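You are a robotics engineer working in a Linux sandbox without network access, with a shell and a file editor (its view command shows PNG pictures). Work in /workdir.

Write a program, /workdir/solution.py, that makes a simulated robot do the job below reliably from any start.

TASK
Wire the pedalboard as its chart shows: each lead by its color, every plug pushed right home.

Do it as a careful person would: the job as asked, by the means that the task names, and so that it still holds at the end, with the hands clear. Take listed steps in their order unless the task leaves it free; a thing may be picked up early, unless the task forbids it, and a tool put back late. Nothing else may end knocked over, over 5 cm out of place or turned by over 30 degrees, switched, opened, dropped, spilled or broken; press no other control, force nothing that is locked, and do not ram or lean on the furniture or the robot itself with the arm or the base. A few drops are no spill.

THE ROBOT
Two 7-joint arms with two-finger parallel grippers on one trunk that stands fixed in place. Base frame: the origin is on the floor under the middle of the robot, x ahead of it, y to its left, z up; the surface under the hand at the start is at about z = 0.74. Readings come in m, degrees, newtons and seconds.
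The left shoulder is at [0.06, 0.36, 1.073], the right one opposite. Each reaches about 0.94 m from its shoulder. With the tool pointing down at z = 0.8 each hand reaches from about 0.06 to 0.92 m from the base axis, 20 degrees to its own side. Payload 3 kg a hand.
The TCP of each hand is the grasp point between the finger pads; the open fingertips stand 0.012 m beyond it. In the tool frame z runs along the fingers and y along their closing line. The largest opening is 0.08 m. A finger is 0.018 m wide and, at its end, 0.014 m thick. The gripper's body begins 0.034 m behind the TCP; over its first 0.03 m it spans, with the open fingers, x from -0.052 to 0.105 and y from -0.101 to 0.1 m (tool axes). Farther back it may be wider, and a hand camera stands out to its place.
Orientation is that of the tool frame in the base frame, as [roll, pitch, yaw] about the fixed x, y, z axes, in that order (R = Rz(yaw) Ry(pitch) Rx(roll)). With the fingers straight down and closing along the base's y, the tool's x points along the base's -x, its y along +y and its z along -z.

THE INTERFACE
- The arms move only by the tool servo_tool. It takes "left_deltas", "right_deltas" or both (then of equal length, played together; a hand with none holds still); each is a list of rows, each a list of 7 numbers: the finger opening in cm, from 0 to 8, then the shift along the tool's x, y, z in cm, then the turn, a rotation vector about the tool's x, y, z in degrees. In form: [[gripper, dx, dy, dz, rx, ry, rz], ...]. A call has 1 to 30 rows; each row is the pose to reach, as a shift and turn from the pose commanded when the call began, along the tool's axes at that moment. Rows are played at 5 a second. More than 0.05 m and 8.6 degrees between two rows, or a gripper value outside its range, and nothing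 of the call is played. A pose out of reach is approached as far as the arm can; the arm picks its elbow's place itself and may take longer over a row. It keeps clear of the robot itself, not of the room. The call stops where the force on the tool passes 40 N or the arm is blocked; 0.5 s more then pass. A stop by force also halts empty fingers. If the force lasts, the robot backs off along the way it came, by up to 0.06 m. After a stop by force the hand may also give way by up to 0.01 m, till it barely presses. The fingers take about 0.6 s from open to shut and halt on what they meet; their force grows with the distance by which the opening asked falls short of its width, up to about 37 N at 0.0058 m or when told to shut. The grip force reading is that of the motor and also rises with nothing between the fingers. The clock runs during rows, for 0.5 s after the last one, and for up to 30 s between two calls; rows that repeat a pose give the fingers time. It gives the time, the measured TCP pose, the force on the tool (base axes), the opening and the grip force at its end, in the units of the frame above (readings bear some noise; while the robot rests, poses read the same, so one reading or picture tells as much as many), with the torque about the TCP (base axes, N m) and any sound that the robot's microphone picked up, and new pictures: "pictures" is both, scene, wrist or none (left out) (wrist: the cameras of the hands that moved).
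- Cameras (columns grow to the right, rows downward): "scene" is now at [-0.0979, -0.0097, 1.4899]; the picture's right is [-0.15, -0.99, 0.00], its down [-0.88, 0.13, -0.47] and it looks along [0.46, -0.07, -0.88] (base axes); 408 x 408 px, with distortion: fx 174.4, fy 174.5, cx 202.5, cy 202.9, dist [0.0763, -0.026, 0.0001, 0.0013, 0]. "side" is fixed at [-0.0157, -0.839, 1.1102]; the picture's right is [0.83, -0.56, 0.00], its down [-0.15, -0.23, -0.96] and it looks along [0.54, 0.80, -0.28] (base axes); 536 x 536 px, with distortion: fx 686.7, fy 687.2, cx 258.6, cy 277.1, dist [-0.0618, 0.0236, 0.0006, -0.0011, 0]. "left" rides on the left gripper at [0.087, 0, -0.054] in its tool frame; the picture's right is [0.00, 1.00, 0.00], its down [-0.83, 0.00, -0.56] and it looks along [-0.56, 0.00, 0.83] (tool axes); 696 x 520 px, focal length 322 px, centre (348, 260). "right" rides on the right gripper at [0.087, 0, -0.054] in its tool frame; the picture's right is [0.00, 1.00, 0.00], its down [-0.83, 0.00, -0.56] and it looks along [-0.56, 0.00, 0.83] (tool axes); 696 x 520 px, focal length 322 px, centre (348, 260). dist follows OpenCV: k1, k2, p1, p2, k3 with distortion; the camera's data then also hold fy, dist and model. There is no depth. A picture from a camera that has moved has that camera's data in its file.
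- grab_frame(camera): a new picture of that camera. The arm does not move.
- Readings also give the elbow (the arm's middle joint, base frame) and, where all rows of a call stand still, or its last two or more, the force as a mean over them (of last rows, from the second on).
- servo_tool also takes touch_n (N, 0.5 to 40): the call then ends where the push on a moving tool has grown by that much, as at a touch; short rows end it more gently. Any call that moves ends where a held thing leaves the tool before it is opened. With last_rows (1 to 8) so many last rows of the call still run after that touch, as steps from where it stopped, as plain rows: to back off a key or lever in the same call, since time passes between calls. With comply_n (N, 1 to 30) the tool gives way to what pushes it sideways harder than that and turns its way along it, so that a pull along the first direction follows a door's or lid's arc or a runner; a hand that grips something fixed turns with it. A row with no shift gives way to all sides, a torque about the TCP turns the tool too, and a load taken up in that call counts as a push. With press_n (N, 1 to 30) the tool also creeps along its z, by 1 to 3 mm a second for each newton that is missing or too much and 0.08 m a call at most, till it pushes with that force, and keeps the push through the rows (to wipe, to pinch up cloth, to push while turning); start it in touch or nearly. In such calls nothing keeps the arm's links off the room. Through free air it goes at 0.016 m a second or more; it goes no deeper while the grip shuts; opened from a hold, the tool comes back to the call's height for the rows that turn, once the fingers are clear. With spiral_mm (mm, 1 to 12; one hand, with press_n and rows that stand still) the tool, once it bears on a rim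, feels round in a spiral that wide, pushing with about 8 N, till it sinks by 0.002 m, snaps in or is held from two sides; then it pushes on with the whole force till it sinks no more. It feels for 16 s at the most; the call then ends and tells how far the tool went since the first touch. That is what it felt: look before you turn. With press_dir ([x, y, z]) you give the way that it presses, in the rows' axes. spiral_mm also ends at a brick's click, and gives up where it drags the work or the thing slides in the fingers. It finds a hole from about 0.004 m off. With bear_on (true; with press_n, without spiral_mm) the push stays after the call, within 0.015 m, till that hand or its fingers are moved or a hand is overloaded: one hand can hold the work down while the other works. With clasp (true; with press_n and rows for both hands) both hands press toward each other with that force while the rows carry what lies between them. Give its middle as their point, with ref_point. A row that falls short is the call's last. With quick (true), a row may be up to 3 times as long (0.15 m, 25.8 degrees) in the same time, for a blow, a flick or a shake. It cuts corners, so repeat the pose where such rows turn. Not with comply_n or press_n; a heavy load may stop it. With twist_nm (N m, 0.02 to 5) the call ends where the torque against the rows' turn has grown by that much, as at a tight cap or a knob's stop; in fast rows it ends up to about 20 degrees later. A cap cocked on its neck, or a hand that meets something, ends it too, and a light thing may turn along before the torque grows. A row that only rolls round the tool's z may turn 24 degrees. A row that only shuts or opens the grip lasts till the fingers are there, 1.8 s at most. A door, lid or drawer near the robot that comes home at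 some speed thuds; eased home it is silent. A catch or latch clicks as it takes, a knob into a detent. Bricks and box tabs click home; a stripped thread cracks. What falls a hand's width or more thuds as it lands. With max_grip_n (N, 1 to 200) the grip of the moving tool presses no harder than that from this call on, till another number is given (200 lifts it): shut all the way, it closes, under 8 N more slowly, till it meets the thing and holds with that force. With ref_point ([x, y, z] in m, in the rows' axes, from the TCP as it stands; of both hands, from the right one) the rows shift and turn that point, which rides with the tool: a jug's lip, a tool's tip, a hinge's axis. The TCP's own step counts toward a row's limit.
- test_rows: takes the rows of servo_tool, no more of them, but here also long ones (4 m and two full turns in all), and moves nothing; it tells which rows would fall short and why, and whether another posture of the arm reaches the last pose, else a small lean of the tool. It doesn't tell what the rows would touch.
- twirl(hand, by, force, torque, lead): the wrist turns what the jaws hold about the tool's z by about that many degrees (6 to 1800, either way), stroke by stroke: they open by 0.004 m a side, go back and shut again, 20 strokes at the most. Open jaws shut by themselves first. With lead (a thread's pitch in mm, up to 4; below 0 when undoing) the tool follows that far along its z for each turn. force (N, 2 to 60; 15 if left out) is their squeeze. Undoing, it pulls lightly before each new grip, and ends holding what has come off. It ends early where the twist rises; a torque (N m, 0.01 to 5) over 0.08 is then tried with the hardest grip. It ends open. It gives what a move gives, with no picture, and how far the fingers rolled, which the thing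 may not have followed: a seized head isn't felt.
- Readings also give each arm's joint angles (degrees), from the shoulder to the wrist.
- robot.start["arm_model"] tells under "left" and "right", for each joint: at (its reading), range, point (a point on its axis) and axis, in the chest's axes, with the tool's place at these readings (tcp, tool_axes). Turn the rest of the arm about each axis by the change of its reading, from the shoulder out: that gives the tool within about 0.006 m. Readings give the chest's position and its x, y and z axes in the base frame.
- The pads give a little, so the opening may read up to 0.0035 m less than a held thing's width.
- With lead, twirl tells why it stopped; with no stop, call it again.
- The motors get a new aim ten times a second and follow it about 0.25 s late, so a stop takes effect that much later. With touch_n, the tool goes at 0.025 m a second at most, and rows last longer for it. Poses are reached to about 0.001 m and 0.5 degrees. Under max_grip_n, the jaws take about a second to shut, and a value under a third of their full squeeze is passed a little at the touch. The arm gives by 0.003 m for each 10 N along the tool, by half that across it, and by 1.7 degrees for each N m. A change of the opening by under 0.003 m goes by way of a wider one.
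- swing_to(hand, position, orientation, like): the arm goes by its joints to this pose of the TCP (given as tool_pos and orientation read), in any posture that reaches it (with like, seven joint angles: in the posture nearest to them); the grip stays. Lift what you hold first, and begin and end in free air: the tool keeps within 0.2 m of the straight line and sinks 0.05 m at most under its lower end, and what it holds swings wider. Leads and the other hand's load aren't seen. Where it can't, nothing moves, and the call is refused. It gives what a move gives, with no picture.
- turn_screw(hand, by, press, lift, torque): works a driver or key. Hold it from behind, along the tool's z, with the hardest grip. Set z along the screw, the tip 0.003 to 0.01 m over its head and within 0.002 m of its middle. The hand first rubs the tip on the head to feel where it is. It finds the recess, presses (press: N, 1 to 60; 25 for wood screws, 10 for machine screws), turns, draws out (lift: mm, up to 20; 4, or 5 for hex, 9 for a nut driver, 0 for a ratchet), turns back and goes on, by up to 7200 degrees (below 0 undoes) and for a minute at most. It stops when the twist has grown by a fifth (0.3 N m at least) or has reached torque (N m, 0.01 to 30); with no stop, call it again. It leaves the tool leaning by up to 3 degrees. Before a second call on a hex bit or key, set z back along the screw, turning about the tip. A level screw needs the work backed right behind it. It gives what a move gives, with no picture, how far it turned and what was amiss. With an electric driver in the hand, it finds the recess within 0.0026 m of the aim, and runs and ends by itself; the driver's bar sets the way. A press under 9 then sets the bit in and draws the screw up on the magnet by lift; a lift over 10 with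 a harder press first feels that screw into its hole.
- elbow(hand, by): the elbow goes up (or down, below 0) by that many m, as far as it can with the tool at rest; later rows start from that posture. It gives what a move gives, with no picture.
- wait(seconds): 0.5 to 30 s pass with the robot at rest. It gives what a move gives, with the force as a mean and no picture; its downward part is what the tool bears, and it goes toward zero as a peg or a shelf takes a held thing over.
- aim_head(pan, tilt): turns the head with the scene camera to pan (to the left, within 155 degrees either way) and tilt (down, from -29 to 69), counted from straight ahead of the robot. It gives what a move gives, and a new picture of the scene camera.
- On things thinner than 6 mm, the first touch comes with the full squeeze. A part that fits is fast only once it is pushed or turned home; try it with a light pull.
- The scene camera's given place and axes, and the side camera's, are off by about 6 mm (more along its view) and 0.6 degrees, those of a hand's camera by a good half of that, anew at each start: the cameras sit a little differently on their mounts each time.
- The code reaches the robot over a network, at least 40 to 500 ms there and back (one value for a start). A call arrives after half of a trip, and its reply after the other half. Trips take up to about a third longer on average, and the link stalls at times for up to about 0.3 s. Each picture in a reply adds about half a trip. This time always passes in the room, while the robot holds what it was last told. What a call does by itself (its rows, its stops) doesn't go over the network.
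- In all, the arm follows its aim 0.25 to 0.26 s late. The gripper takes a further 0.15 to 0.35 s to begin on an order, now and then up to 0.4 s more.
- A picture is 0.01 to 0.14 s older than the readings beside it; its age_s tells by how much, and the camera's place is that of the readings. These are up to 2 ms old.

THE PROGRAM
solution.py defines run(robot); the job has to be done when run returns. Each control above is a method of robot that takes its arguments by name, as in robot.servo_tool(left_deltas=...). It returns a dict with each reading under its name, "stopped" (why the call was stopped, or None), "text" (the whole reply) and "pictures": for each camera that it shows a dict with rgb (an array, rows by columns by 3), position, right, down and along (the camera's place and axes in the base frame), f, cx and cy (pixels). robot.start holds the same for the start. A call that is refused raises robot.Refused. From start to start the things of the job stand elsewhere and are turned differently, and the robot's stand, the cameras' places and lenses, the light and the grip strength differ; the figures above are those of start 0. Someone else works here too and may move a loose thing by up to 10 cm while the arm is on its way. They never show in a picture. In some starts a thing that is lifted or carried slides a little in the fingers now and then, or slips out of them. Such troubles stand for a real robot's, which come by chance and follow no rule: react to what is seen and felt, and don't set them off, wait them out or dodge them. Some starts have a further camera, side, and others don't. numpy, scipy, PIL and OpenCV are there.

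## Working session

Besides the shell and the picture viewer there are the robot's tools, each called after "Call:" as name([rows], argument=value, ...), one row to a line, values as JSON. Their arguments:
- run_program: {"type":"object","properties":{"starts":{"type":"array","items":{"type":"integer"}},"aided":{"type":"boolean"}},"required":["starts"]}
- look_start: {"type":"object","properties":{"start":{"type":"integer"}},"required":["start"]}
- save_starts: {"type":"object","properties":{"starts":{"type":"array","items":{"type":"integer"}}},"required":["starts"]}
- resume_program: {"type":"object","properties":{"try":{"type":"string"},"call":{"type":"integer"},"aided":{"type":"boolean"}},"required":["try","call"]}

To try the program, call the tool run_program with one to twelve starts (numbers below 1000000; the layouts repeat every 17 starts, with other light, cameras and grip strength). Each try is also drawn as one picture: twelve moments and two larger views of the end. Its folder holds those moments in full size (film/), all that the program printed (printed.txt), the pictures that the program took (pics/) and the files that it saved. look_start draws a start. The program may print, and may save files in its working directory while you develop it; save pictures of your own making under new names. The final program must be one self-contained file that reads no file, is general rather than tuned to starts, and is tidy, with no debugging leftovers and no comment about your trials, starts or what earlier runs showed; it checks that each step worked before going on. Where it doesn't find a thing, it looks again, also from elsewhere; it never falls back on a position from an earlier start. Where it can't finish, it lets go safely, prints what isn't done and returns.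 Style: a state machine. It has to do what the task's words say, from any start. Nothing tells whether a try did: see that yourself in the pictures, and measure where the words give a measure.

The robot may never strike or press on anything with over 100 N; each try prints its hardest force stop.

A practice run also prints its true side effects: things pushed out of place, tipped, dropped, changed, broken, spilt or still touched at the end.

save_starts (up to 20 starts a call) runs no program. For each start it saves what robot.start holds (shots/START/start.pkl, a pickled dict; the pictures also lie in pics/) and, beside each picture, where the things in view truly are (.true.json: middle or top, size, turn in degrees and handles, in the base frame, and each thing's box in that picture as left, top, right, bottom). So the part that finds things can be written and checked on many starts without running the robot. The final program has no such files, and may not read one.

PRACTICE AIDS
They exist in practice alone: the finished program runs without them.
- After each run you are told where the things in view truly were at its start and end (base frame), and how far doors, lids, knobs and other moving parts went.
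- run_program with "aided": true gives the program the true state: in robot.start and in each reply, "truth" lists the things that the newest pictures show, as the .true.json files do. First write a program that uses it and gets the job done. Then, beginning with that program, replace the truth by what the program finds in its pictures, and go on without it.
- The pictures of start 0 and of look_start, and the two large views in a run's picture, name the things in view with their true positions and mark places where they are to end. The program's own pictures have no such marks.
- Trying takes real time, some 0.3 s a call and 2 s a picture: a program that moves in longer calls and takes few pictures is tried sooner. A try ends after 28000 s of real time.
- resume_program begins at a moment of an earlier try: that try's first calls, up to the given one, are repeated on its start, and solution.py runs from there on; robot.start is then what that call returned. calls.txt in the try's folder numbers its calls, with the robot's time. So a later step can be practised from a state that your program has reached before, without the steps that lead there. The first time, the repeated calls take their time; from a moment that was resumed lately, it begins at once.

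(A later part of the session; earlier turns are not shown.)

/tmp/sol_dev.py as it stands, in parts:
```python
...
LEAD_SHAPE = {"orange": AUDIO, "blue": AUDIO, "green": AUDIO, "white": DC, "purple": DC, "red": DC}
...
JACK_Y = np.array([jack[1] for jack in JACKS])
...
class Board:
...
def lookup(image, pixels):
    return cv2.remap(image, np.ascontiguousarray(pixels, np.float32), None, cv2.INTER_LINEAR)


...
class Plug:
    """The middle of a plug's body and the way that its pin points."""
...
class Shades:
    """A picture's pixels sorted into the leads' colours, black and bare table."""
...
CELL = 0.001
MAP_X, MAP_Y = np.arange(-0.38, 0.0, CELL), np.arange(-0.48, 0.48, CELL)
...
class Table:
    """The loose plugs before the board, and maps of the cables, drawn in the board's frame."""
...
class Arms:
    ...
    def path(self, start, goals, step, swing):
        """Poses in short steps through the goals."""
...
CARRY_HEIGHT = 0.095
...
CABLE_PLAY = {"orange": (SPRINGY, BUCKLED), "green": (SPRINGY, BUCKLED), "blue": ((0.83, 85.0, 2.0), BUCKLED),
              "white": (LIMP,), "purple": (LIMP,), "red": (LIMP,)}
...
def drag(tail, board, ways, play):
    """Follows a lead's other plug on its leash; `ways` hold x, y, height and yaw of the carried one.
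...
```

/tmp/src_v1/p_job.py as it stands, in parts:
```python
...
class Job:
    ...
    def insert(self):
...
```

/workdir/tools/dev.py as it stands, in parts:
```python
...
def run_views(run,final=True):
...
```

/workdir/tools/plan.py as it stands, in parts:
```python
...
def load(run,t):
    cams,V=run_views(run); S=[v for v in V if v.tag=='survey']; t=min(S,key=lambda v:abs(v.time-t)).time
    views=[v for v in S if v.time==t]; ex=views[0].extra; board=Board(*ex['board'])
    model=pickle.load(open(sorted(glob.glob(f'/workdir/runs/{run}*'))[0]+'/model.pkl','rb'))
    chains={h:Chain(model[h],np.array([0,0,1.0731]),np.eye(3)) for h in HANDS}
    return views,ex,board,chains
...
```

```bash
cd /workdir; sed -n 30,60p tools/plan.py; cat > /tmp/feat.py <<'E'
import sys; sys.path.insert(0,'/workdir/tools')
from plan import *
rows=[r for r in pickle.load(open('/tmp/tails.pkl','rb')) if r['via'][2]>100]
part=int(sys.argv[1]); out=[]
runs=sorted({r['run'] for r in rows})[part::2]
for run in runs:
    cams,V=run_views(run); S=[v for v in V if v.tag=='survey']
    for r in [r for r in rows if r['run']==run]:
        t=min(S,key=lambda v:abs(v.time-r['t'])).time; views=[v for v in S if v.time==t]; ex=views[0].extra; board=Board(*ex['board'])
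        pl={j:c for j,c in ex['plugged'].items()}
        table=Table([Shades(v,board,pl) for v in views])
        if r['colour'] in table.raised: del table.raised[r['colour']]
        out.append(dict(r,loops=(table.loops>0.5).astype(np.uint8)[::1],board=(*board.origin,board.yaw)))
pickle.dump([dict(o,loops=np.packbits(o['loops'])) for o in out],open('/tmp/feat%d.pkl'%part,'wb'))
E
python3 /tmp/feat.py 0 & python3 /tmp/feat.py 1; wait
cat > /tmp/feat2.py <<'E'
import sys; sys.path.insert(0,'/workdir/tools')
from plan import *
R=pickle.load(open('/tmp/feat0.pkl','rb'))+pickle.load(open('/tmp/feat1.pkl','rb'))
res=[]
for r in R:
    loops=np.unpackbits(r['loops'])[:len(MAP_X)*len(MAP_Y)].reshape(len(MAP_X),len(MAP_Y))
    board=Board(0,0,0,0); c=r['colour']; sh=LEAD_SHAPE[c]
    high=np.r_[r['via']/1000,r['low'][2]]; low=np.r_[r['low'][:2]/1000,CARRY_HEIGHT,r['low'][2]]
    goal=np.r_[-0.078,JACK_Y[r['jack']],CARRY_HEIGHT,0]
    ways=np.array([[high,high,high,low,goal,goal+[0,0,-0.049,0],goal+[0.055,0,-0.049,0]]])
    tracks,*_=drag(Plug(c,np.r_[high[:2],0],0.),board,ways,CABLE_PLAY[c][0])
    cells=(tracks[0,17:,::-1]-[MAP_Y[0],MAP_X[0]])/CELL
    dist=cv2.distanceTransform(1-cv2.morphologyEx(loops,cv2.MORPH_OPEN,np.ones((2,2))),cv2.DIST_L2,3)
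    d=lookup(dist,cells[None])[0]
    err=np.linalg.norm(r['act'][:2]-r['tail'][:2])
    res.append((c,min(d.min(),99),d[7:].min(),err,r['cost'],r['run'],r['low'].astype(int)))
for c in ('orange','green','blue'):
    print(c,' '.join('%.0f/%.0f:e%.0f,c%s'%(x[1],min(x[2],99),x[3],x[4]) for x in sorted((x for x in res if x[0]==c),key=lambda x:x[1])))
E
python3 /tmp/feat2.py
```

```text
        run,t=a.split(':'); views,ex,board,chains=load(run,float(t)); t0=time.time()
        QUIET[0]=sys.argv[-1]=="q"
        table=Table([Shades(v,board,ex['plugged']) for v in views]); t1=time.time()
        pl=Planner(table,ex['wiring'],chains,History()); t2=time.time(); e=pl.next_errand(None); t3=time.time(); QUIET[0]=False
        print(a,'%.1f %.1f %.1f'%(t1-t0,t2-t1,t3-t2),e and (e.hand,e.plug.colour,e.jack,e.direct,plug_text(board,e.plug),grasp_text(e.grasp)))
        if e:
            e.hold=np.array([e.grasp.behind,0,0.007,-4]); e.origin=e.grasp.pose
            if e.direct: pl.way(e,e.grasp.pose.at_height(CARRY_Z),at_jack(board,e.jack)[0],True)
            else: pl.resting_place(e,e.grasp.pose)
        im=draw(table,views,e); cv2.putText(im,a,(4,im.shape[0]-6),0,0.5,(255,255,0),2); ims.append(im)
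    save('a',tile(ims,min(3,len(ims))))
orange 0/0:e95,c11.4 0/0:e106,c9.6 0/0:e93,c10.7 0/0:e119,c14.7 1/1:e95,c14.6 1/1:e69,c11.9 1/1:e69,c10.8 2/2:e91,c14.7 3/3:e56,c13.2 3/3:e57,c12.3 4/4:e62,c13.7 4/4:e13,c0.0 4/4:e66,c9.5 4/4:e61,c8.3 5/5:e66,c7.6 6/6:e100,c5.9 6/6:e68,c9.2 6/6:e69,c13.5 8/8:e31,c0.0 9/9:e73,c5.4 9/9:e10,c1.5 10/10:e66,c13.7 11/11:e55,c2.3 11/11:e9,c0.0 15/15:e13,c0.0 15/15:e32,c0.0 17/17:e11,c0.0 17/17:e19,c0.0 17/17:e15,c0.0 17/17:e22,c0.0 17/17:e27,c0.0 17/17:e27,c0.3 18/18:e18,c0.0 18/18:e32,c0.0 18/18:e14,c0.0 18/18:e20,c0.0 18/18:e20,c0.0 20/20:e10,c0.0 20/20:e12,c0.0 20/20:e27,c0.0 20/20:e18,c0.0 20/20:e18,c0.0 21/21:e15,c0.0 21/21:e28,c0.0 21/21:e17,c0.0 22/22:e17,c0.0 22/22:e14,c0.0 22/22:e9,c0.0 25/25:e17,c1.5 26/26:e18,c1.5 28/28:e12,c0.0 28/28:e14,c0.0 28/28:e17,c0.0 29/29:e11,c0.0 45/45:e23,c0.0 46/46:e18,c0.0 60/60:e17,c0.0 61/61:e21,c0.0 74/74:e23,c0.0 75/75:e8,c0.0 91/91:e30,c0.0 99/99:e35,c0.0
green 6/6:e46,c13.3 8/8:e40,c8.8 9/9:e58,c7.5 20/20:e40,c3.1 21/21:e37,c7.1 22/22:e44,c3.5 99/99:e49,c1.5 99/99:e56,c4.7 99/99:e40,c1.5 99/99:e26,c1.5 99/99:e22,c1.5 99/99:e37,c1.5 99/99:e55,c1.5 99/99:e22,c1.5 99/99:e19,c0.0 99/99:e30,c1.8 99/99:e23,c1.5 99/99:e28,c1.2 99/99:e23,c1.5 99/99:e24,c0.0 99/99:e66,c0.3 99/99:e24,c2.0 99/99:e32,c1.5 99/99:e6,c0.3 99/99:e31,c0.8 99/99:e22,c0.0 99/99:e9,c0.0 99/99:e27,c1.5 99/99:e47,c1.6 99/99:e41,c1.5 99/99:e40,c6.9 99/99:e10,c0.0 99/99:e26,c1.5 99/99:e36,c1.5 99/99:e53,c7.0 99/99:e33,c1.5 99/99:e9,c0.0 99/99:e22,c1.5 99/99:e35,c1.5 99/99:e33,c1.5 99/99:e24,c1.5 99/99:e50,c6.9 99/99:e25,c1.5 99/99:e25,c0.0
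blue 9/11:e46,c0.8 30/30:e51,c0.2 33/33:e78,c1.5 33/33:e73,c1.5 34/34:e62,c4.8 34/34:e68,c4.9 37/37:e31,c0.0 37/37:e57,c1.0 38/38:e29,c0.0 39/39:e21,c2.9 47/56:e48,c1.5 51/51:e16,c1.5 52/52:e21,c1.5 79/79:e15,c0.0 92/92:e36,c0.0 99/99:e42,c0.0 99/99:e52,c0.3 99/99:e35,c1.5 99/99:e41,c0.0 99/99:e25,c0.6 99/99:e13,c4.5 99/99:e28,c0.0 99/99:e33,c0.0 99/99:e50,c0.0 99/99:e45,c0.0 99/99:e23,c0.0 99/99:e41,c0.8 99/99:e27,c0.0 99/99:e56,c0.3 99/99:e47,c0.0 99/99:e40,c0.0 99/99:e19,c1.5 99/99:e34,c0.0 99/99:e25,c0.0 99/99:e26,c0.0 99/99:e42,c0.0 99/99:e36,c0.0 99/99:e23,c0.0 99/99:e53,c0.3 99/99:e34,c0.0 99/99:e21,c1.5 99/99:e57,c0.4 99/99:e40,c0.0 99/99:e45,c0.0 99/99:e41,c0.0 99/99:e16,c1.5 99/99:e63,c0.5
```

```bash
cd /workdir && ls && wc -l src/* && cat src/f_table.py src/o_ways.py
```

```text
__pycache__
best_018.py
best_024.py
best_027.py
best_030.py
build.sh
pics
runs
shots
solution.py
src
start0
tools
view
   221 src/a_head.py
   122 src/b_board.py
    42 src/c_chart.py
   219 src/d_plugs.py
   115 src/e_held.py
   155 src/f_table.py
   223 src/m_arms.py
   188 src/n_grasps.py
   148 src/o_ways.py
   237 src/p_plan.py
   564 src/q_job.py
    53 src/z_tail.py
  2287 total


# ---------------------------------------------------------------- what lies on the table

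CELL = 0.001
MAP_X, MAP_Y = np.arange(-0.38, 0.0, CELL), np.arange(-0.48, 0.48, CELL)
TRACE_STEP = 0.005
RAISED_REACH = {1: 0.115, 2: 0.165}


class Table:
    """The loose plugs before the board, and maps of the cables, drawn in the board's frame."""

    def __init__(self, pictures):
        self.pictures = pictures
        self.board, self.plugged = pictures[0].board, pictures[0].plugged
        self.points = self.board.to_base(grid(MAP_X, MAP_Y, [0.003 - JACK_HEIGHT])[:, :, 0]).astype(np.float32)
        self.pixels = [shades.view.project(self.points).astype(np.float32) for shades in pictures]
        self.nearest = np.argmin([np.linalg.norm((self.points - shades.view.eye)[..., :2], axis=-1) - lookup(shades.view.free, pixels)
                                  for shades, pixels in zip(pictures, self.pixels)], 0).astype(np.uint8)
        self.lying = {colour: self.mosaic([shades.cable(colour) for shades in pictures]) for colour in LEAD_SHAPE}
        self.raised = self.raised_cables()
        self.plugs = {}

    def mosaic(self, images):
        return np.choose(self.nearest, [lookup(image.astype(np.float32), pixels) for image, pixels in zip(images, self.pixels)])

    def cells(self, points):
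        return (self.board.to_board(points)[..., 1::-1] - [MAP_Y[0], MAP_X[0]]) / CELL

    def at(self, chart, points):
        """The values of a map at these points."""
        cells = self.cells(points)
        return lookup(chart, cells.reshape(-1, cells.shape[-2], 2)).reshape(cells.shape[:-1] + chart.shape[2:])

    def raised_cables(self):
        """For each lead that is plugged in, where all pictures allow its cable to stand above the table."""
        ends = collections.Counter(self.plugged.values())
        raised = {colour: np.zeros_like(self.lying[colour]) for colour in ends}
        absent = {colour: [(1 - cv2.dilate(shades.cable(colour), disc(3))) * shades.view.free
                           for shades in self.pictures] for colour in ends}
        rows = MAP_X > -RAISED_REACH[2]
        for height in np.arange(0.008, 0.045, 0.004) if ends else ():
            pixels = [shades.view.project(self.points[rows] + height * UP) for shades in self.pictures]
            shown = np.max([lookup(shades.view.free, where) for shades, where in zip(self.pictures, pixels)], 0)
            for colour, count in ends.items():
                there = shown * (1 - np.max([lookup(image, where) for image, where in zip(absent[colour], pixels)], 0))
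                raised[colour][rows] = np.maximum(raised[colour][rows], there * (MAP_X[rows, None] > -RAISED_REACH[count]))
        return raised

    def loops(self):
        """A map of the cables of the leads that are plugged in."""
        return np.max([0 * self.margin, *self.raised.values(), *(self.lying[colour] for colour in self.raised)], 0)

    def margin(self):
        """How far each spot lies within the grey table top; below 0 outside it."""
        bare = self.mosaic([(shades.chroma < 0.16) * (shades.image.mean(-1) > 0.45) * shades.view.free for shades in self.pictures])
        bare = cv2.morphologyEx((bare > 0.5).astype(np.uint8), cv2.MORPH_OPEN, disc(7))
        bare[np.ix_(MAP_X > -0.17, np.abs(MAP_Y) < 0.27)] = 1
        labels, _ = ndimage.label(cv2.morphologyEx(bare, cv2.MORPH_CLOSE, np.ones((41, 41))))
        top = ndimage.binary_fill_holes(labels == labels[-1, len(MAP_Y) // 2]).astype(np.uint8)
        return CELL * (cv2.distanceTransform(top, cv2.DIST_L2, 3) - cv2.distanceTransform(1 - top, cv2.DIST_L2, 3))

    def find_plugs(self, colour, count):
        """Notes the clearest plugs of this colour on the table, `count` at the most."""
        found = merge_plugs([plug for shades in self.pictures for plug in shades.plugs(colour)]) if count else []
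        on_table = [plug for plug in found if self.at(self.margin, plug.centre[None])[0] > (-0.025 if plug.score > 0.75 else 0.005)]
        self.plugs[colour] = on_table[:count]

    def trace(self, colour, start, yaw, length):
        """Follows a cable from `start`, in steps of TRACE_STEP, for as long as it shows."""
        ridge = cv2.GaussianBlur(self.lying[colour], (0, 0), 1.2)
        bends = np.arange(-40.0, 40.1, 4.0)
        points, unseen = [np.array([start[0], start[1], TABLE_Z + 0.003])], 0
        while len(points) * TRACE_STEP < length and unseen < 6:
            ways = direction(yaw + bends, 0 * bends).T
            ahead = points[-1] + np.array([0.8, 1.3, 1.8])[:, None] * TRACE_STEP * ways[:, None]
            scores = self.at(ridge, ahead).mean(1) - 0.002 * np.abs(bends)
            unseen = 0 if scores.max() > 0.25 else unseen + 1
            yaw += 0.0 if unseen else bends[scores.argmax()]
            points.append(points[-1] + TRACE_STEP * direction(yaw))
        return np.array(points[:len(points) - unseen])

    def cable_of(self, plug):
        return self.trace(plug.colour, plug.root, plug.yaw + 180.0, CABLE_LENGTH[plug.colour])

    @remembered
    def course(self, colour):
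        """Points along the middle of a loose lead, a fifth of a step apart."""
        lines = [np.vstack([plug.along(plug.shape.body / 2 - np.arange(0.0, 0.03, TRACE_STEP)), self.cable_of(plug)])
                 for plug in self.plugs[colour]]
        lines = [np.vstack([line, line[-1] + np.outer([1, 2, 3], line[-1] - line[-2])]) for line in lines]
        return np.vstack([np.zeros((0, 3))] + [line[:-1] + share * np.diff(line, axis=0) for line in lines for share in np.arange(5) / 5])

    def lies_on(self, upper, lower):
        """True if the two loose leads cross and it is the upper's colour that shows there."""
        near = cdist(self.course(upper)[:, :2], self.course(lower)[:, :2]) < 0.005
        if not near.any():
            return False
        hiding = self.at(self.lying[upper], self.course(lower)[near.any(0)]).sum()
        hidden = self.at(self.lying[lower], self.course(upper)[near.any(1)]).sum()
        return hiding > 1.3 * hidden + 1.5

    def pinned(self, colour):
        """True if this loose lead crosses one that is plugged in."""
        return bool(np.sum(self.at(self.loops, self.course(colour)) > 0.5) > 1)

    def plug_at_end(self, colour, cable):
        """A stand-in, with no score, for a plug that doesn't show: it lies where its cable ends."""
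        shape = LEAD_SHAPE[colour]
        yaw = bearing(cable[-1] - cable[-4]) if len(cable) > 3 else 0.0
        return Plug(colour, cable[-1] + (shape.cone + shape.body / 2) * direction(yaw), yaw)

    def cable_from(self, jack):
        """The cable that leaves the plug in this jack."""
        colour, shape = self.plugged[jack], JACKS[jack][2]
        root = self.board.to_base([-shape.body - shape.cone, JACK_Y[jack], 0.0])
        eye = min((shades.view.eye for shades in self.pictures), key=lambda eye: np.linalg.norm(eye - root))
        start = eye + (root - eye) * (eye[2] - TABLE_Z) / (eye[2] - root[2])
        return self.trace(colour, start, self.board.yaw + 180.0, 1.1 * CABLE_LENGTH[colour])

    def stroke(self, chart, start, end, radius, value):
        cv2.line(chart, *(tuple(map(int, np.round(self.cells(point)))) for point in (start, end)), value, int(round(2 * radius / CELL)))

    def outlines(self, plugs):
        solid = np.zeros((len(MAP_X), len(MAP_Y)), np.float32)
        for plug in plugs:
            shape = plug.shape
            self.stroke(solid, *plug.along(np.array([-1, 1]) * (shape.body / 2 - 0.003)), shape.radius, 1.0)
            self.stroke(solid, plug.root, plug.along(shape.body / 2 + shape.pin - 0.002), shape.pin_radius, 1.0)
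        return solid

    @remembered
    def brink(self, colour):
        """A map of where a plug of this colour might shove that of another lead over the table's edge."""
        solid = self.outlines(plug for other, plugs in self.plugs.items() if other != colour for plug in plugs)
        return cv2.GaussianBlur(cv2.dilate(solid * ramp(self.margin, 0.08, 0.04), disc(71)), (0, 0), 0.012 / CELL)

    def obstacles(self, plug):
        """A map of what may be in the way of this plug, in three layers: other plugs, lying cables, raised cables."""
        solid = self.outlines(other for other in itertools.chain(*self.plugs.values()) if not other.same_as(plug))
        white = self.lying["white"].copy()
        self.stroke(white, plug.along(plug.shape.body / 2), plug.tip, plug.shape.pin_radius + 0.002, 0.0)
        lying, raised = (np.max([0 * solid, *(chart for colour, chart in charts.items() if colour != plug.colour)], 0)
                         for charts in ({**self.lying, "white": white}, self.raised))
        return np.dstack([solid, lying, raised])

    @remembered
    def crowding(self, plug, doubt):
        """A map of how hard it would be to pick this plug up if it came to lie within about `doubt` of each spot."""
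        obstacles = cv2.dilate((cv2.blur(self.obstacles(plug), (3, 3)) > 0.5).astype(np.uint8), disc(41))
        cost = obstacles @ np.float32([5.0, 1.5, 5.0]) + 12.0 * ramp(self.margin, 0.03, 0.0)
        return cv2.GaussianBlur(cost.astype(np.float32), (0, 0), doubt / CELL)


# ---------------------------------------------------------------- where to carry a plug

CARRY_HEIGHT = 0.095
HANG_CLEAR = 0.03
STIFF_LENGTH = 0.055

# How a cable shoves its free end about: the least share of its length that it spans, the most that it sways,
# and how readily it straightens while it pushes. A thick cable may spring straight or buckle; a thin one is limp.
SPRINGY, BUCKLED, LIMP = (0.97, 85.0, 2.5), (0.8, 130.0, 0.0), (0.3, 130.0, 0.0)
CABLE_PLAY = {"orange": (SPRINGY, BUCKLED), "green": (SPRINGY, BUCKLED), "blue": ((0.83, 85.0, 2.0), BUCKLED),
              "white": (LIMP,), "purple": (LIMP,), "red": (LIMP,)}


@dataclass(frozen=True)
class Way:
    """The poses through which a lead's first plug goes, and the spot and the yaw, in the board's frame, where its tail ends."""
    cost: float
    vias: list
    spot: np.ndarray = None
    yaw: float = 0.0

    def likeness(self, other):
        gaps = self.spot - other.spot, self.vias[-1].position - other.vias[-1].position
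        return ramp(sum(map(np.linalg.norm, gaps)), 0.1, 0.01)


def lead_length(colour):
    """From the middle of one plug to that of the other."""
    return CABLE_LENGTH[colour] + 2 * LEAD_SHAPE[colour].cone + LEAD_SHAPE[colour].body


def root_at(jack):
    """Where the cable leaves a plug in this jack, in the board's frame."""
    shape = JACKS[jack][2]
    return np.array([-shape.body - shape.cone, JACK_Y[jack]])


def final_bend(first, second):
    """By how much a cable turns on its way from one jack to the other."""
    return -180.0 if JACK_Y[second] > JACK_Y[first] else 180.0


def turn_left(spots, yaws, first, second):
    """The yaws, from the board's, of plugs whose cable comes from `first`, counted so that no loop is left at 0."""
    chord = wrap(bearing(spots - root_at(first)) - 180.0)
    return chord + wrap(yaws - 180.0 - chord) - final_bend(first, second)


def arc_end(length, bends):
    """Where a cable that leaves the pedals squarely ends if it bends evenly."""
    bends = np.radians(bends)
    return -length * np.stack([np.sinc(bends / np.pi), bends / 2 * np.sinc(bends / 2 / np.pi) ** 2], -1)


def spot_costs(table, crowding, spots, yaws):
    """How hard plugs would be to pick up from these spots of the board's frame."""
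    lack = spots[:, 0] + 0.07 + 0.045 * np.abs(np.sin(np.radians(yaws)))
    points = table.board.to_base(np.c_[spots, 0 * yaws])
    return table.at(crowding, points) + 5.0 * ramp(lack, -0.02, 0.06) + 20.0 * ramp(np.abs(spots[:, 1]), 0.3, 0.4)


def drag(tail, board, ways, play):
    """Follows a lead's other plug on its leash; `ways` hold x, y, height and yaw of the carried one.

    Gives the tail's tracks since it last hung free, its last yaws, the least share of the leash
    that was drawn out, and how far the cable pushed the tail instead of pulling it.
    """
    leash, (span, sway, spring) = lead_length(tail.colour) - STIFF_LENGTH, play
    tracks = np.tile(board.to_board(tail.centre)[:2], (len(ways), 1, 1))
    pointing = np.tile(level(tail.yaw - board.yaw), (len(ways), 1))
    drawn, pushed = np.ones(len(ways)), np.zeros(len(ways))
    for leg, share in itertools.product(range(ways.shape[1] - 1), np.linspace(0.125, 1.0, 8)):
        hand = (1 - share) * ways[:, leg] + share * ways[:, leg + 1]
        anchor, back = hand[:, :2] - STIFF_LENGTH * level(hand[:, 3]), hand[:, 3] + 180.0
        distance = np.linalg.norm(tracks[:, -1] - anchor, axis=1)
        reach = 0.97 * np.sqrt(np.maximum(leash ** 2 - hand[:, 2] ** 2, 0.0))
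        shove = np.maximum(span * reach - distance, 0.0)
        away = level(back + np.clip(wrap(bearing(tracks[:, -1] - anchor) - back), -sway, sway) * np.exp(-spring * shove / leash))
        spots = anchor + np.clip(distance, span * reach, reach)[:, None] * away
        hangs = hand[:, 2] > lead_length(tail.colour) + HANG_CLEAR / 2
        stands = (hand[:, 2] > 0.88 * leash) & ~hangs
        spots[stands] = tracks[stands, -1]
        pointing = unit(pointing + np.linalg.norm(spots - tracks[:, -1], axis=1, keepdims=True) / 0.03 * away)
        drawn = np.minimum(drawn, np.hypot(distance, hand[:, 2]) / leash)
        pushed += shove
        tracks = np.hstack([tracks, spots[:, None]])
        tracks[hangs], drawn[hangs], pushed[hangs] = spots[hangs, None], 1.0, 0.0
        pointing[hangs] = unit(spots - ways[:, -1, :2])[hangs]
    return tracks, bearing(pointing), drawn, pushed


def low_ways(start, goal):
    """Ways on which the lead's tail is towed over the table."""
    vias = grid([-0.12, -0.16, -0.2], np.arange(-0.28, 0.281, 0.04), [CARRY_HEIGHT], [(start[3] + goal[3]) / 2]).reshape(-1, 4)
    return np.stack(np.broadcast_arrays(start, start, start, np.vstack([(start + goal) / 2, vias]), goal), 1)


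def high_ways(start, goal, colour):
    """Ways on which the lead is lifted till it hangs free, and its tail is set down on the way to the jack.

    A thick cable comes down in line with the held plug, so that plug is turned along the board meanwhile.
    """
    height = lead_length(colour) + HANG_CLEAR
    top = np.r_[np.clip(start[0], -0.16, -0.1), np.clip(start[1], -0.25, 0.25), height, start[3]]
    if LEAD_SHAPE[colour] is AUDIO:
        lows = grid(np.arange(-0.16, -0.09, 0.02), goal[1] + np.arange(-0.15, 0.151, 0.03), [CARRY_HEIGHT], [-90.0, 90.0]).reshape(-1, 4)
        highs = np.c_[lows[:, :2] - (lead_length(colour) - 0.1) * level(lows[:, 3]), np.full(len(lows), height), lows[:, 3]]
    else:
        lows, highs = goal, grid(np.arange(-0.185, -0.05, 0.025), np.arange(-0.34, 0.341, 0.03), [height], [goal[3]]).reshape(-1, 4)
    return np.stack(np.broadcast_arrays(start, top, highs, lows, goal), 1)


def first_ways(table, tail, start, goal, jacks, pinned):
    """Ways for a loose lead's first plug, the best first; they differ in where they leave its tail.

    `jacks` are the jacks for this plug and for the tail. A lead that is `pinned` under others must be lifted free.
    """
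    board = table.board
    start, goal = (np.r_[board.to_board(pose.position)[:2], CARRY_HEIGHT, pose.yaw - board.yaw] for pose in (start, goal))
    ways = np.vstack([low_ways(start, goal), high_ways(start, goal, tail.colour)])
    plugging = np.array([[ahead, 0.0, JACK_HEIGHT - CARRY_HEIGHT, 0.0] for ahead in (0.0, 0.055)])
    ways = np.hstack([ways, ways[:, -1:] + plugging])
    outcomes = [drag(tail, board, ways, play) for play in CABLE_PLAY[tail.colour]]
    awkward = np.mean([spot_costs(table, table.crowding(tail, 0.018), tracks[:, -1], yaws) for tracks, yaws, _, _ in outcomes], 0)
    tracks, yaws, drawn, pushed = outcomes[0]
    spots, tracks = tracks[:, -1], board.to_base(np.dstack([tracks, 0 * tracks[..., :1]]))
    turns = turn_left(spots, yaws, *jacks)
    low = 10.0 * pinned + 20.0 * pushed + 10.0 * (table.at(table.margin, board.to_base(ways[:, 3, :3] * [1, 1, 0])) < 0.04)
    costs = (awkward + np.where(ways[:, 2, 2] > CARRY_HEIGHT, 1.5, low)
             + 3.0 * np.linalg.norm(np.diff(tracks, axis=1), axis=-1).sum(1) + 5.0 * pushed
             + 4.0 * ramp(drawn, 0.8, 0.4) + 1.0 * table.at(table.loops, tracks).max(1)
             + 4.0 * table.at(table.brink(tail.colour), tracks[:, 17:]).max(1)
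             + 4.0 * ramp(table.at(table.margin, tracks[:, 17:]).min(1), 0.04, -0.03)
             + 3.0 * ramp(turns, 110.0, 170.0) + 3.0 * ramp(turns, -160.0, -230.0) + 3.0 * ramp(np.abs(turns), 190.0, 260.0)
             + 3.0 * ramp(np.abs(wrap(yaws - bearing(spots - root_at(jacks[0])))), 60.0, 130.0))
    for index in np.argsort(costs)[:60]:
        vias = [Pose(board.to_base([x, y, height - JACK_HEIGHT]), board.yaw + yaw, TILTS[0]) for x, y, height, yaw in ways[index, 1:4]]
        yield Way(float(costs[index]), vias, spots[index], turns[index])


def u_turn(board, length, start, goal, bend):
    """A way along which a cable that is plugged in bends as an even arc. `bend` is its bend at the start."""
    shares = np.linspace(0.0, 1.0, 9)
    arc = arc_end(length, bend + shares * (goal.yaw - start.yaw))
    bulges = (arc - arc[0] - np.outer(shares, arc[-1] - arc[0])) @ board.axes[:, :2].T
    return [Pose.of(start.values + share * (goal.values - start.values)).shifted(0.7 * bulge) for share, bulge in zip(shares, bulges)]
```

```bash
cd /workdir && cat src/p_plan.py; cat /tmp/first.py; cat tools/plan.py
```

```text
# ---------------------------------------------------------------- choosing what to do next

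SIDE = {"left": 1.0, "right": -1.0}
OTHER = {"left": "right", "right": "left"}
TRAVEL_Z = 0.89
CARRY_Z = TABLE_Z + CARRY_HEIGHT
HOVER_Z = 0.82
LINE_UP_GAP = 0.03
FAIR_COST = 8.0
DETOUR_COST = 3.0


@dataclass
class Errand:
    """One plug on its way to a jack, or, if not `direct`, only to a better place on the table.

    It is `adrift` once it is unknown where the lead's tail lies.
    """
    hand: str
    grasp: Grasp
    jack: int
    direct: bool
    lap: float = 0.0
    unplug: bool = False
    hold: np.ndarray = None
    origin: Pose = None
    misses: int = 0
    adrift: bool = False

    @property
    def plug(self):
        return self.grasp.plug


def top_view(grasp):
    """The pose that has the hand's camera right above the grasp."""
    return Pose(grasp.point + 0.07 * direction(grasp.pose.yaw), grasp.pose.yaw, -15.0).at_height(TRAVEL_Z)


def at_jack(board, jack, tilt=TILTS[0]):
    """About where the tool is when it has carried a plug to this jack, and when it has pushed it home."""
    shape = JACKS[jack][2]
    ready, home = (Pose(board.to_base([x, JACK_Y[jack], 0.007]), board.yaw, tilt)
                   for x in (-LINE_UP_GAP - shape.pin - shape.body / 2 - 0.002, -0.012))
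    return ready.at_height(CARRY_Z), home


class History:
    """The errands that went wrong and those that were only detours, and the ways that each lead has gone."""

    def __init__(self):
        self.failures, self.detours = [], []
        self.gone = collections.defaultdict(list)

    def forgive(self, colour):
        for errands in (self.failures, self.detours):
            errands[:] = [errand for errand in errands if errand.plug.colour != colour]


class Planner:
    """Weighs the errands that the table allows."""

    def __init__(self, table, wiring, chains, history):
        self.table, self.board, self.wiring, self.chains = table, table.board, wiring, chains
        self.failures, self.detours, self.gone = history.failures, history.detours, history.gone
        for colour in wiring:
            table.find_plugs(colour, len(self.open_jacks(colour)))

    def open_jacks(self, colour):
        return [jack for jack in self.wiring[colour] if jack not in self.table.plugged]

    def other_jack(self, colour, jack):
        return sum(self.wiring[colour]) - jack

    def setbacks(self, colour):
        return sum(failure.plug.colour == colour for failure in self.failures)

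    def ranked(self, grasps):
        """The best grasp of each kind and skew, those like earlier failures at a higher cost."""
        def cost(grasp):
            return grasp.cost + 3.0 * sum(grasp.like(failure.grasp) for failure in self.failures)
        best = {}
        for grasp in sorted((replace(grasp, cost=cost(grasp)) for grasp in grasps), key=lambda grasp: grasp.cost):
            best.setdefault((grasp.kind, grasp.skew), grasp)
        return list(best.values())

    def tail_of(self, plug):
        others = [other for other in self.table.plugs[plug.colour] if not other.same_as(plug)]
        if others:
            return max(others, key=lambda other: np.linalg.norm(other.centre - plug.centre))
        return self.table.plug_at_end(plug.colour, self.table.cable_of(plug))

    @remembered
    def reach_cost(self, colour, jack, x, y, yaw):
        """How hard it would be for the arms to fetch a plug from about this spot of the board's frame."""
        plug = Plug(colour, self.board.to_base([x - 0.015, y, LEAD_SHAPE[colour].radius - JACK_HEIGHT]), self.board.yaw + yaw)
        grasp = Grasp("body", plug, plug.centre, grasp_pose(self.board, plug.centre, plug.yaw, TILTS[0]), 0.03)
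        return min((extra for extra, _ in self.errands(grasp, jack)), default=8.0)

    def first_way(self, plug, jack, start, goal, hand=None, adrift=False):
        """The best way for a loose lead's first plug that is not like an earlier one, and that this hand, if named, can go."""
        colour, second, best = plug.colour, self.other_jack(plug.colour, jack), Way(30.0, [])
        pinned = adrift or not self.loose(colour) or self.setbacks(colour) > 0 or self.table.pinned(colour)
        for way in first_ways(self.table, self.tail_of(plug), start, goal, (jack, second), pinned):
            if way.cost + 0.2 > best.cost:
                break
            cost = way.cost + self.reach_cost(colour, second, *(0.02 * np.round(way.spot / 0.02)), 15.0 * round(way.yaw / 15.0))
            cost += 4.0 * sum(way.likeness(earlier) for earlier in self.gone[colour])
            if cost < best.cost and (not hand or self.chains[hand].strain(way.vias[::-1]) < 1.0):
                best = replace(way, cost=cost)
        return best

    @remembered
    def way_cost(self, plug, jack, hand=None):
        if not self.loose(plug.colour):
            return 0.0
        return self.first_way(plug, jack, Pose(plug.centre, plug.yaw), at_jack(self.board, jack)[0], hand).cost

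    def loose(self, colour):
        return len(self.open_jacks(colour)) == 2

    def pile(self, colour, beneath=()):
        """This lead, after the loose ones that lie on it."""
        uppers = [other for other in self.wiring if other not in (colour, *beneath)
                  and self.loose(other) and self.loose(colour) and self.table.lies_on(other, colour)]
        return [lead for upper in uppers for lead in self.pile(upper, (colour, *beneath))] + [colour]

    def nested(self, colour):
        """True if this lead's jacks lie between those of another."""
        return any(min(jacks) < min(self.wiring[colour]) and max(self.wiring[colour]) < max(jacks) for jacks in self.wiring.values())

    def lead_order(self, begun):
        """A lead that was begun comes first, then a nested one, then those nearest to the board; one that gives trouble waits."""
        def urgency(colour):
            nearest = min((-self.board.to_board(plug.centre)[0] for plug in self.table.plugs[colour]), default=1.0)
            return self.loose(colour), colour != begun, not self.nested(colour), nearest
        order = [lead for colour in sorted(filter(self.open_jacks, self.wiring), key=urgency) for lead in self.pile(colour)]
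        return sorted(dict.fromkeys(order), key=lambda colour: self.setbacks(colour) // 3)

    @remembered
    def choices(self, colour):
        """The grasps for the next plug of this lead, each with its rank and its jack, the best first."""
        table, board, jacks, choices = self.table, self.board, self.open_jacks(colour), []
        plugs, first = table.plugs[colour], self.other_jack(colour, jacks[0])
        if len(jacks) == 1 and not plugs:
            plugs = [table.plug_at_end(colour, table.cable_from(first))]
        for plug in plugs:
            spot, yaw = board.to_board(plug.centre)[:2], wrap(plug.yaw - board.yaw)
            plug = replace(plug, yaw=board.yaw + (turn_left(spot, yaw, first, jacks[0]) if len(jacks) == 1 else yaw))
            options, cable = Grasps(plug, table), table.cable_of(plug)
            grasps = self.ranked(options.of_body() + options.of_cable(cable) + options.rakes(cable))
            for jack in jacks:
                rank = self.way_cost(plug, jack)
                dev("  ", colour, jack, plug_text(board, plug), "%.1f" % rank, grasp_text(grasps[0]) if grasps else None)  #DEV
                choices += [(rank + grasp.cost, grasp, jack) for grasp in grasps]
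        return sorted(choices, key=lambda choice: choice[0])

    def errands(self, grasp, jack):
        """The errands of the hands that can do this grasp, each with what it adds to the rank."""
        laps = [0.0, -360.0 * np.sign(grasp.pose.yaw)] if abs(grasp.pose.yaw) > 130 else [0.0]
        for hand, lap in itertools.product(HANDS, laps):
            turned = grasp.turned(lap)
            strain = self.chains[hand].strain([turned.pose, top_view(turned)])
            if strain < 1.0:
                plugging = at_jack(self.board, jack, max(grasp.pose.tilt - grasp.plug.pitch, TILTS[0]))
                direct = grasp.kind == "body" and not lap and self.chains[hand].strain(plugging, PUSHING_ELBOW) < 1.0
                detours = 0 if direct else (grasp.kind == "body") + sum(detour.jack == jack for detour in self.detours)
                failed = sum(failure.hand == hand and failure.plug.same_as(grasp.plug) for failure in self.failures)
                yield DETOUR_COST * detours + strain ** 2 + 1.0 * failed, Errand(hand, turned, jack, direct, lap)

    @remembered
    def best_errand(self, colour, most_cost):
        least, best = np.inf, None
        for rank, grasp, jack in self.choices(colour):
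            for extra, errand in self.errands(grasp, jack) if rank + 0.2 < least and grasp.cost < most_cost else ():
                if errand.direct and rank + extra < least:
                    extra += self.way_cost(grasp.plug, jack, errand.hand) - self.way_cost(grasp.plug, jack)
                if rank + extra < least:
                    least, best = rank + extra, errand
        return best

    def next_errand(self, begun):
        """The best errand of the first lead that has a fair one, or else of the first that has any."""
        order = self.lead_order(begun)
        dev("   order", order)  #DEV
        errands = (self.best_errand(colour, most_cost) for most_cost in (FAIR_COST, np.inf) for colour in order)
        return next(filter(None, errands), None)

    def way(self, errand, start, goal, to_jack):
        """The poses through which the held plug goes from start to goal."""
        colour, board = errand.plug.colour, self.board
        first = self.other_jack(colour, errand.jack)
        if first in self.table.plugged:
            bend = final_bend(first, errand.jack) + start.yaw - errand.lap - board.yaw
            return u_turn(board, CABLE_LENGTH[colour], start, goal, bend)
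        if not (to_jack or errand.adrift):
            return [goal]
        way = self.first_way(errand.plug, errand.jack, start, goal, errand.hand, errand.adrift)
        self.gone[colour] += [way] if way.vias else []
        if way.vias: dev("   via", board.to_board(way.vias[1].position) * 1000 + [0, 0, 46], "tail", way.spot * 1000, round(way.yaw), "c%.1f" % way.cost, "low", board.to_board(way.vias[2].position)[:2] * 1000, round(way.vias[2].yaw - board.yaw))  #DEV
        return [*way.vias, goal]

    def resting_place(self, errand, here):
        """A pose that lays the held plug on a clear spot from which it can go to its jack; None if there is none."""
        plug, board, ahead = errand.plug, self.board, errand.hold[0]
        first = self.other_jack(plug.colour, errand.jack)
        poses = grid(np.arange(-0.25, -0.085, 0.01), np.arange(-0.3, 0.301, 0.015), np.arange(-150.0, 151.0, 20.0)).reshape(-1, 3)
        spots, yaws = poses[:, :2], poses[:, 2]
        fingers = spots - ahead * level(yaws)
        margins = self.table.at(self.table.margin, board.to_base(poses * [1, 1, 0]))
        costs = (spot_costs(self.table, self.table.crowding(plug, 0.005), spots, yaws)
                 + 0.012 * np.maximum(np.abs(yaws) - 70, 0) + 2.0 * ramp(margins, 0.07, 0.03)
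                 + 6.0 * np.linalg.norm(fingers - board.to_board(here.position)[:2], axis=1)
                 + (0.005 + 0.2 * abs(ahead)) * np.abs(yaws + board.yaw + errand.lap - here.yaw))
        for earlier in [errand, *self.failures]:
            costs += 2.0 * ramp(np.linalg.norm(spots - board.to_board(earlier.plug.centre)[:2], axis=1), 0.03, 0.01)
        if first in self.table.plugged:
            length = CABLE_LENGTH[plug.colour] + plug.shape.cone + plug.shape.body / 2
            costs += 15.0 * np.linalg.norm(spots - root_at(first) - arc_end(length, final_bend(first, errand.jack) + yaws), axis=1)
            costs += 100.0 * (np.linalg.norm(fingers - root_at(first), axis=1) > 0.88 * (length - ahead))
        elif errand.adrift:
            tails = spots - lead_length(plug.colour) * level(yaws)
            costs += 0.1 * np.abs(np.abs(yaws) - 90.0) + 20.0 * ramp(np.abs(tails[:, 1]), 0.25, 0.4)
        else:
            away = spots - board.to_board(self.tail_of(plug).centre)[:2]
            costs += 0.04 * np.maximum(np.abs(wrap(yaws - bearing(away))) - 20.0, 0.0)
            costs += 4.0 * ramp(np.linalg.norm(away, axis=1) / lead_length(plug.colour), 0.95, 0.6)
        for index in np.argsort(costs)[:150:2]:
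            place = Pose(board.to_base([*fingers[index], 0.0]), board.yaw + yaws[index] + errand.lap, here.tilt)
            place = place.at_height(errand.origin.position[2])
            if (clearance(board, self.table.plugged, place, 0.04) > 0.012 and self.chains[errand.hand].strain([place]) < 1.0
                    and self.reach_cost(plug.colour, errand.jack, *spots[index], yaws[index]) < DETOUR_COST):
                dev("   place", spots[index] * 1000, yaws[index], "%.1f" % costs[index])  #DEV
                return place
        return None
import sys; sys.path.insert(0,'/workdir/tools')
from plan import *
import os
seen=set()
for run in sorted(glob.glob('/workdir/runs/01[5678]_*')):
    n=int(run.split('start')[-1])
    if n%17 in seen or not os.path.exists(run+'/views.pkl'): continue
    name=os.path.basename(run)
    try: views,ex,board,chains=load(name,0)
    except Exception as e: continue
    seen.add(n%17); QUIET[0]=True
    table=Table([Shades(v,board,ex['plugged']) for v in views]); pl=Planner(table,ex['wiring'],chains,History()); e=pl.next_errand(None); QUIET[0]=False
    print(name,n%17,e.hand,e.plug.colour,e.jack,e.direct,plug_text(board,e.plug),grasp_text(e.grasp), [len(v) for v in table.plugs.values()])
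    e.hold=np.array([e.grasp.behind,0,0.007,-4]); e.origin=e.grasp.pose
    if e.direct: pl.way(e,e.grasp.pose.at_height(CARRY_Z),at_jack(board,e.jack)[0],True)
"""plan.py RUN t [t ...]: plans offline from the survey at that time and draws the maps"""
import sys; sys.path.insert(0,'/workdir/tools')
from dev import *
from maps import ortho
def load(run,t):
    cams,V=run_views(run); S=[v for v in V if v.tag=='survey']; t=min(S,key=lambda v:abs(v.time-t)).time
    views=[v for v in S if v.time==t]; ex=views[0].extra; board=Board(*ex['board'])
    model=pickle.load(open(sorted(glob.glob(f'/workdir/runs/{run}*'))[0]+'/model.pkl','rb'))
    chains={h:Chain(model[h],np.array([0,0,1.0731]),np.eye(3)) for h in HANDS}
    return views,ex,board,chains
def draw(table,views,errand=None,step=0.0014):
    im=np.ascontiguousarray(ortho(views,table.board,step))
    P=lambda p:(lambda q:(int((0.38-q[1])/step),int((0.03-q[0])/step)))(table.board.to_board(p))
    pts=table.board.to_base(grid(np.arange(0.03,-0.30,-step),np.arange(0.38,-0.40,-step),[0.])[:,:,0])
    m=table.at(table.margin,pts); im[np.abs(m)<0.001]=(255,0,255)
    if table.raised:
        r=table.at(np.max(list(table.raised.values()),0),pts)>0.5; im[r]=im[r]//2+np.uint8([120,120,0])
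    for p in itertools.chain(*table.plugs.values()):
        cv2.line(im,P(p.root),P(p.tip),(0,255,255),1)
        for q in table.cable_of(p)[::2]: cv2.circle(im,P(q),0,(0,0,0),-1)
    if errand:
        g=errand.grasp
        for s in (-1,1):
            c=[g.pose.position+turn('z',g.pose.yaw)@[x,s*(g.opening/2+y),0] for x,y in((-.009,0),(.009,0),(.009,.014),(-.009,.014))]
            cv2.polylines(im,[np.array([P(q) for q in c])],True,(255,0,0),1)
    return im
if __name__=='__main__':
    ims=[]
    for a in [x for x in sys.argv[1:] if x!="q"]:
        run,t=a.split(':'); views,ex,board,chains=load(run,float(t)); t0=time.time()
        QUIET[0]=sys.argv[-1]=="q"
        table=Table([Shades(v,board,ex['plugged']) for v in views]); t1=time.time()
        pl=Planner(table,ex['wiring'],chains,History()); t2=time.time(); e=pl.next_errand(None); t3=time.time(); QUIET[0]=False
        print(a,'%.1f %.1f %.1f'%(t1-t0,t2-t1,t3-t2),e and (e.hand,e.plug.colour,e.jack,e.direct,plug_text(board,e.plug),grasp_text(e.grasp)))
        if e:
            e.hold=np.array([e.grasp.behind,0,0.007,-4]); e.origin=e.grasp.pose
            if e.direct: pl.way(e,e.grasp.pose.at_height(CARRY_Z),at_jack(board,e.jack)[0],True)
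            else: pl.resting_place(e,e.grasp.pose)
        im=draw(table,views,e); cv2.putText(im,a,(4,im.shape[0]-6),0,0.5,(255,255,0),2); ims.append(im)
    save('a',tile(ims,min(3,len(ims))))
```

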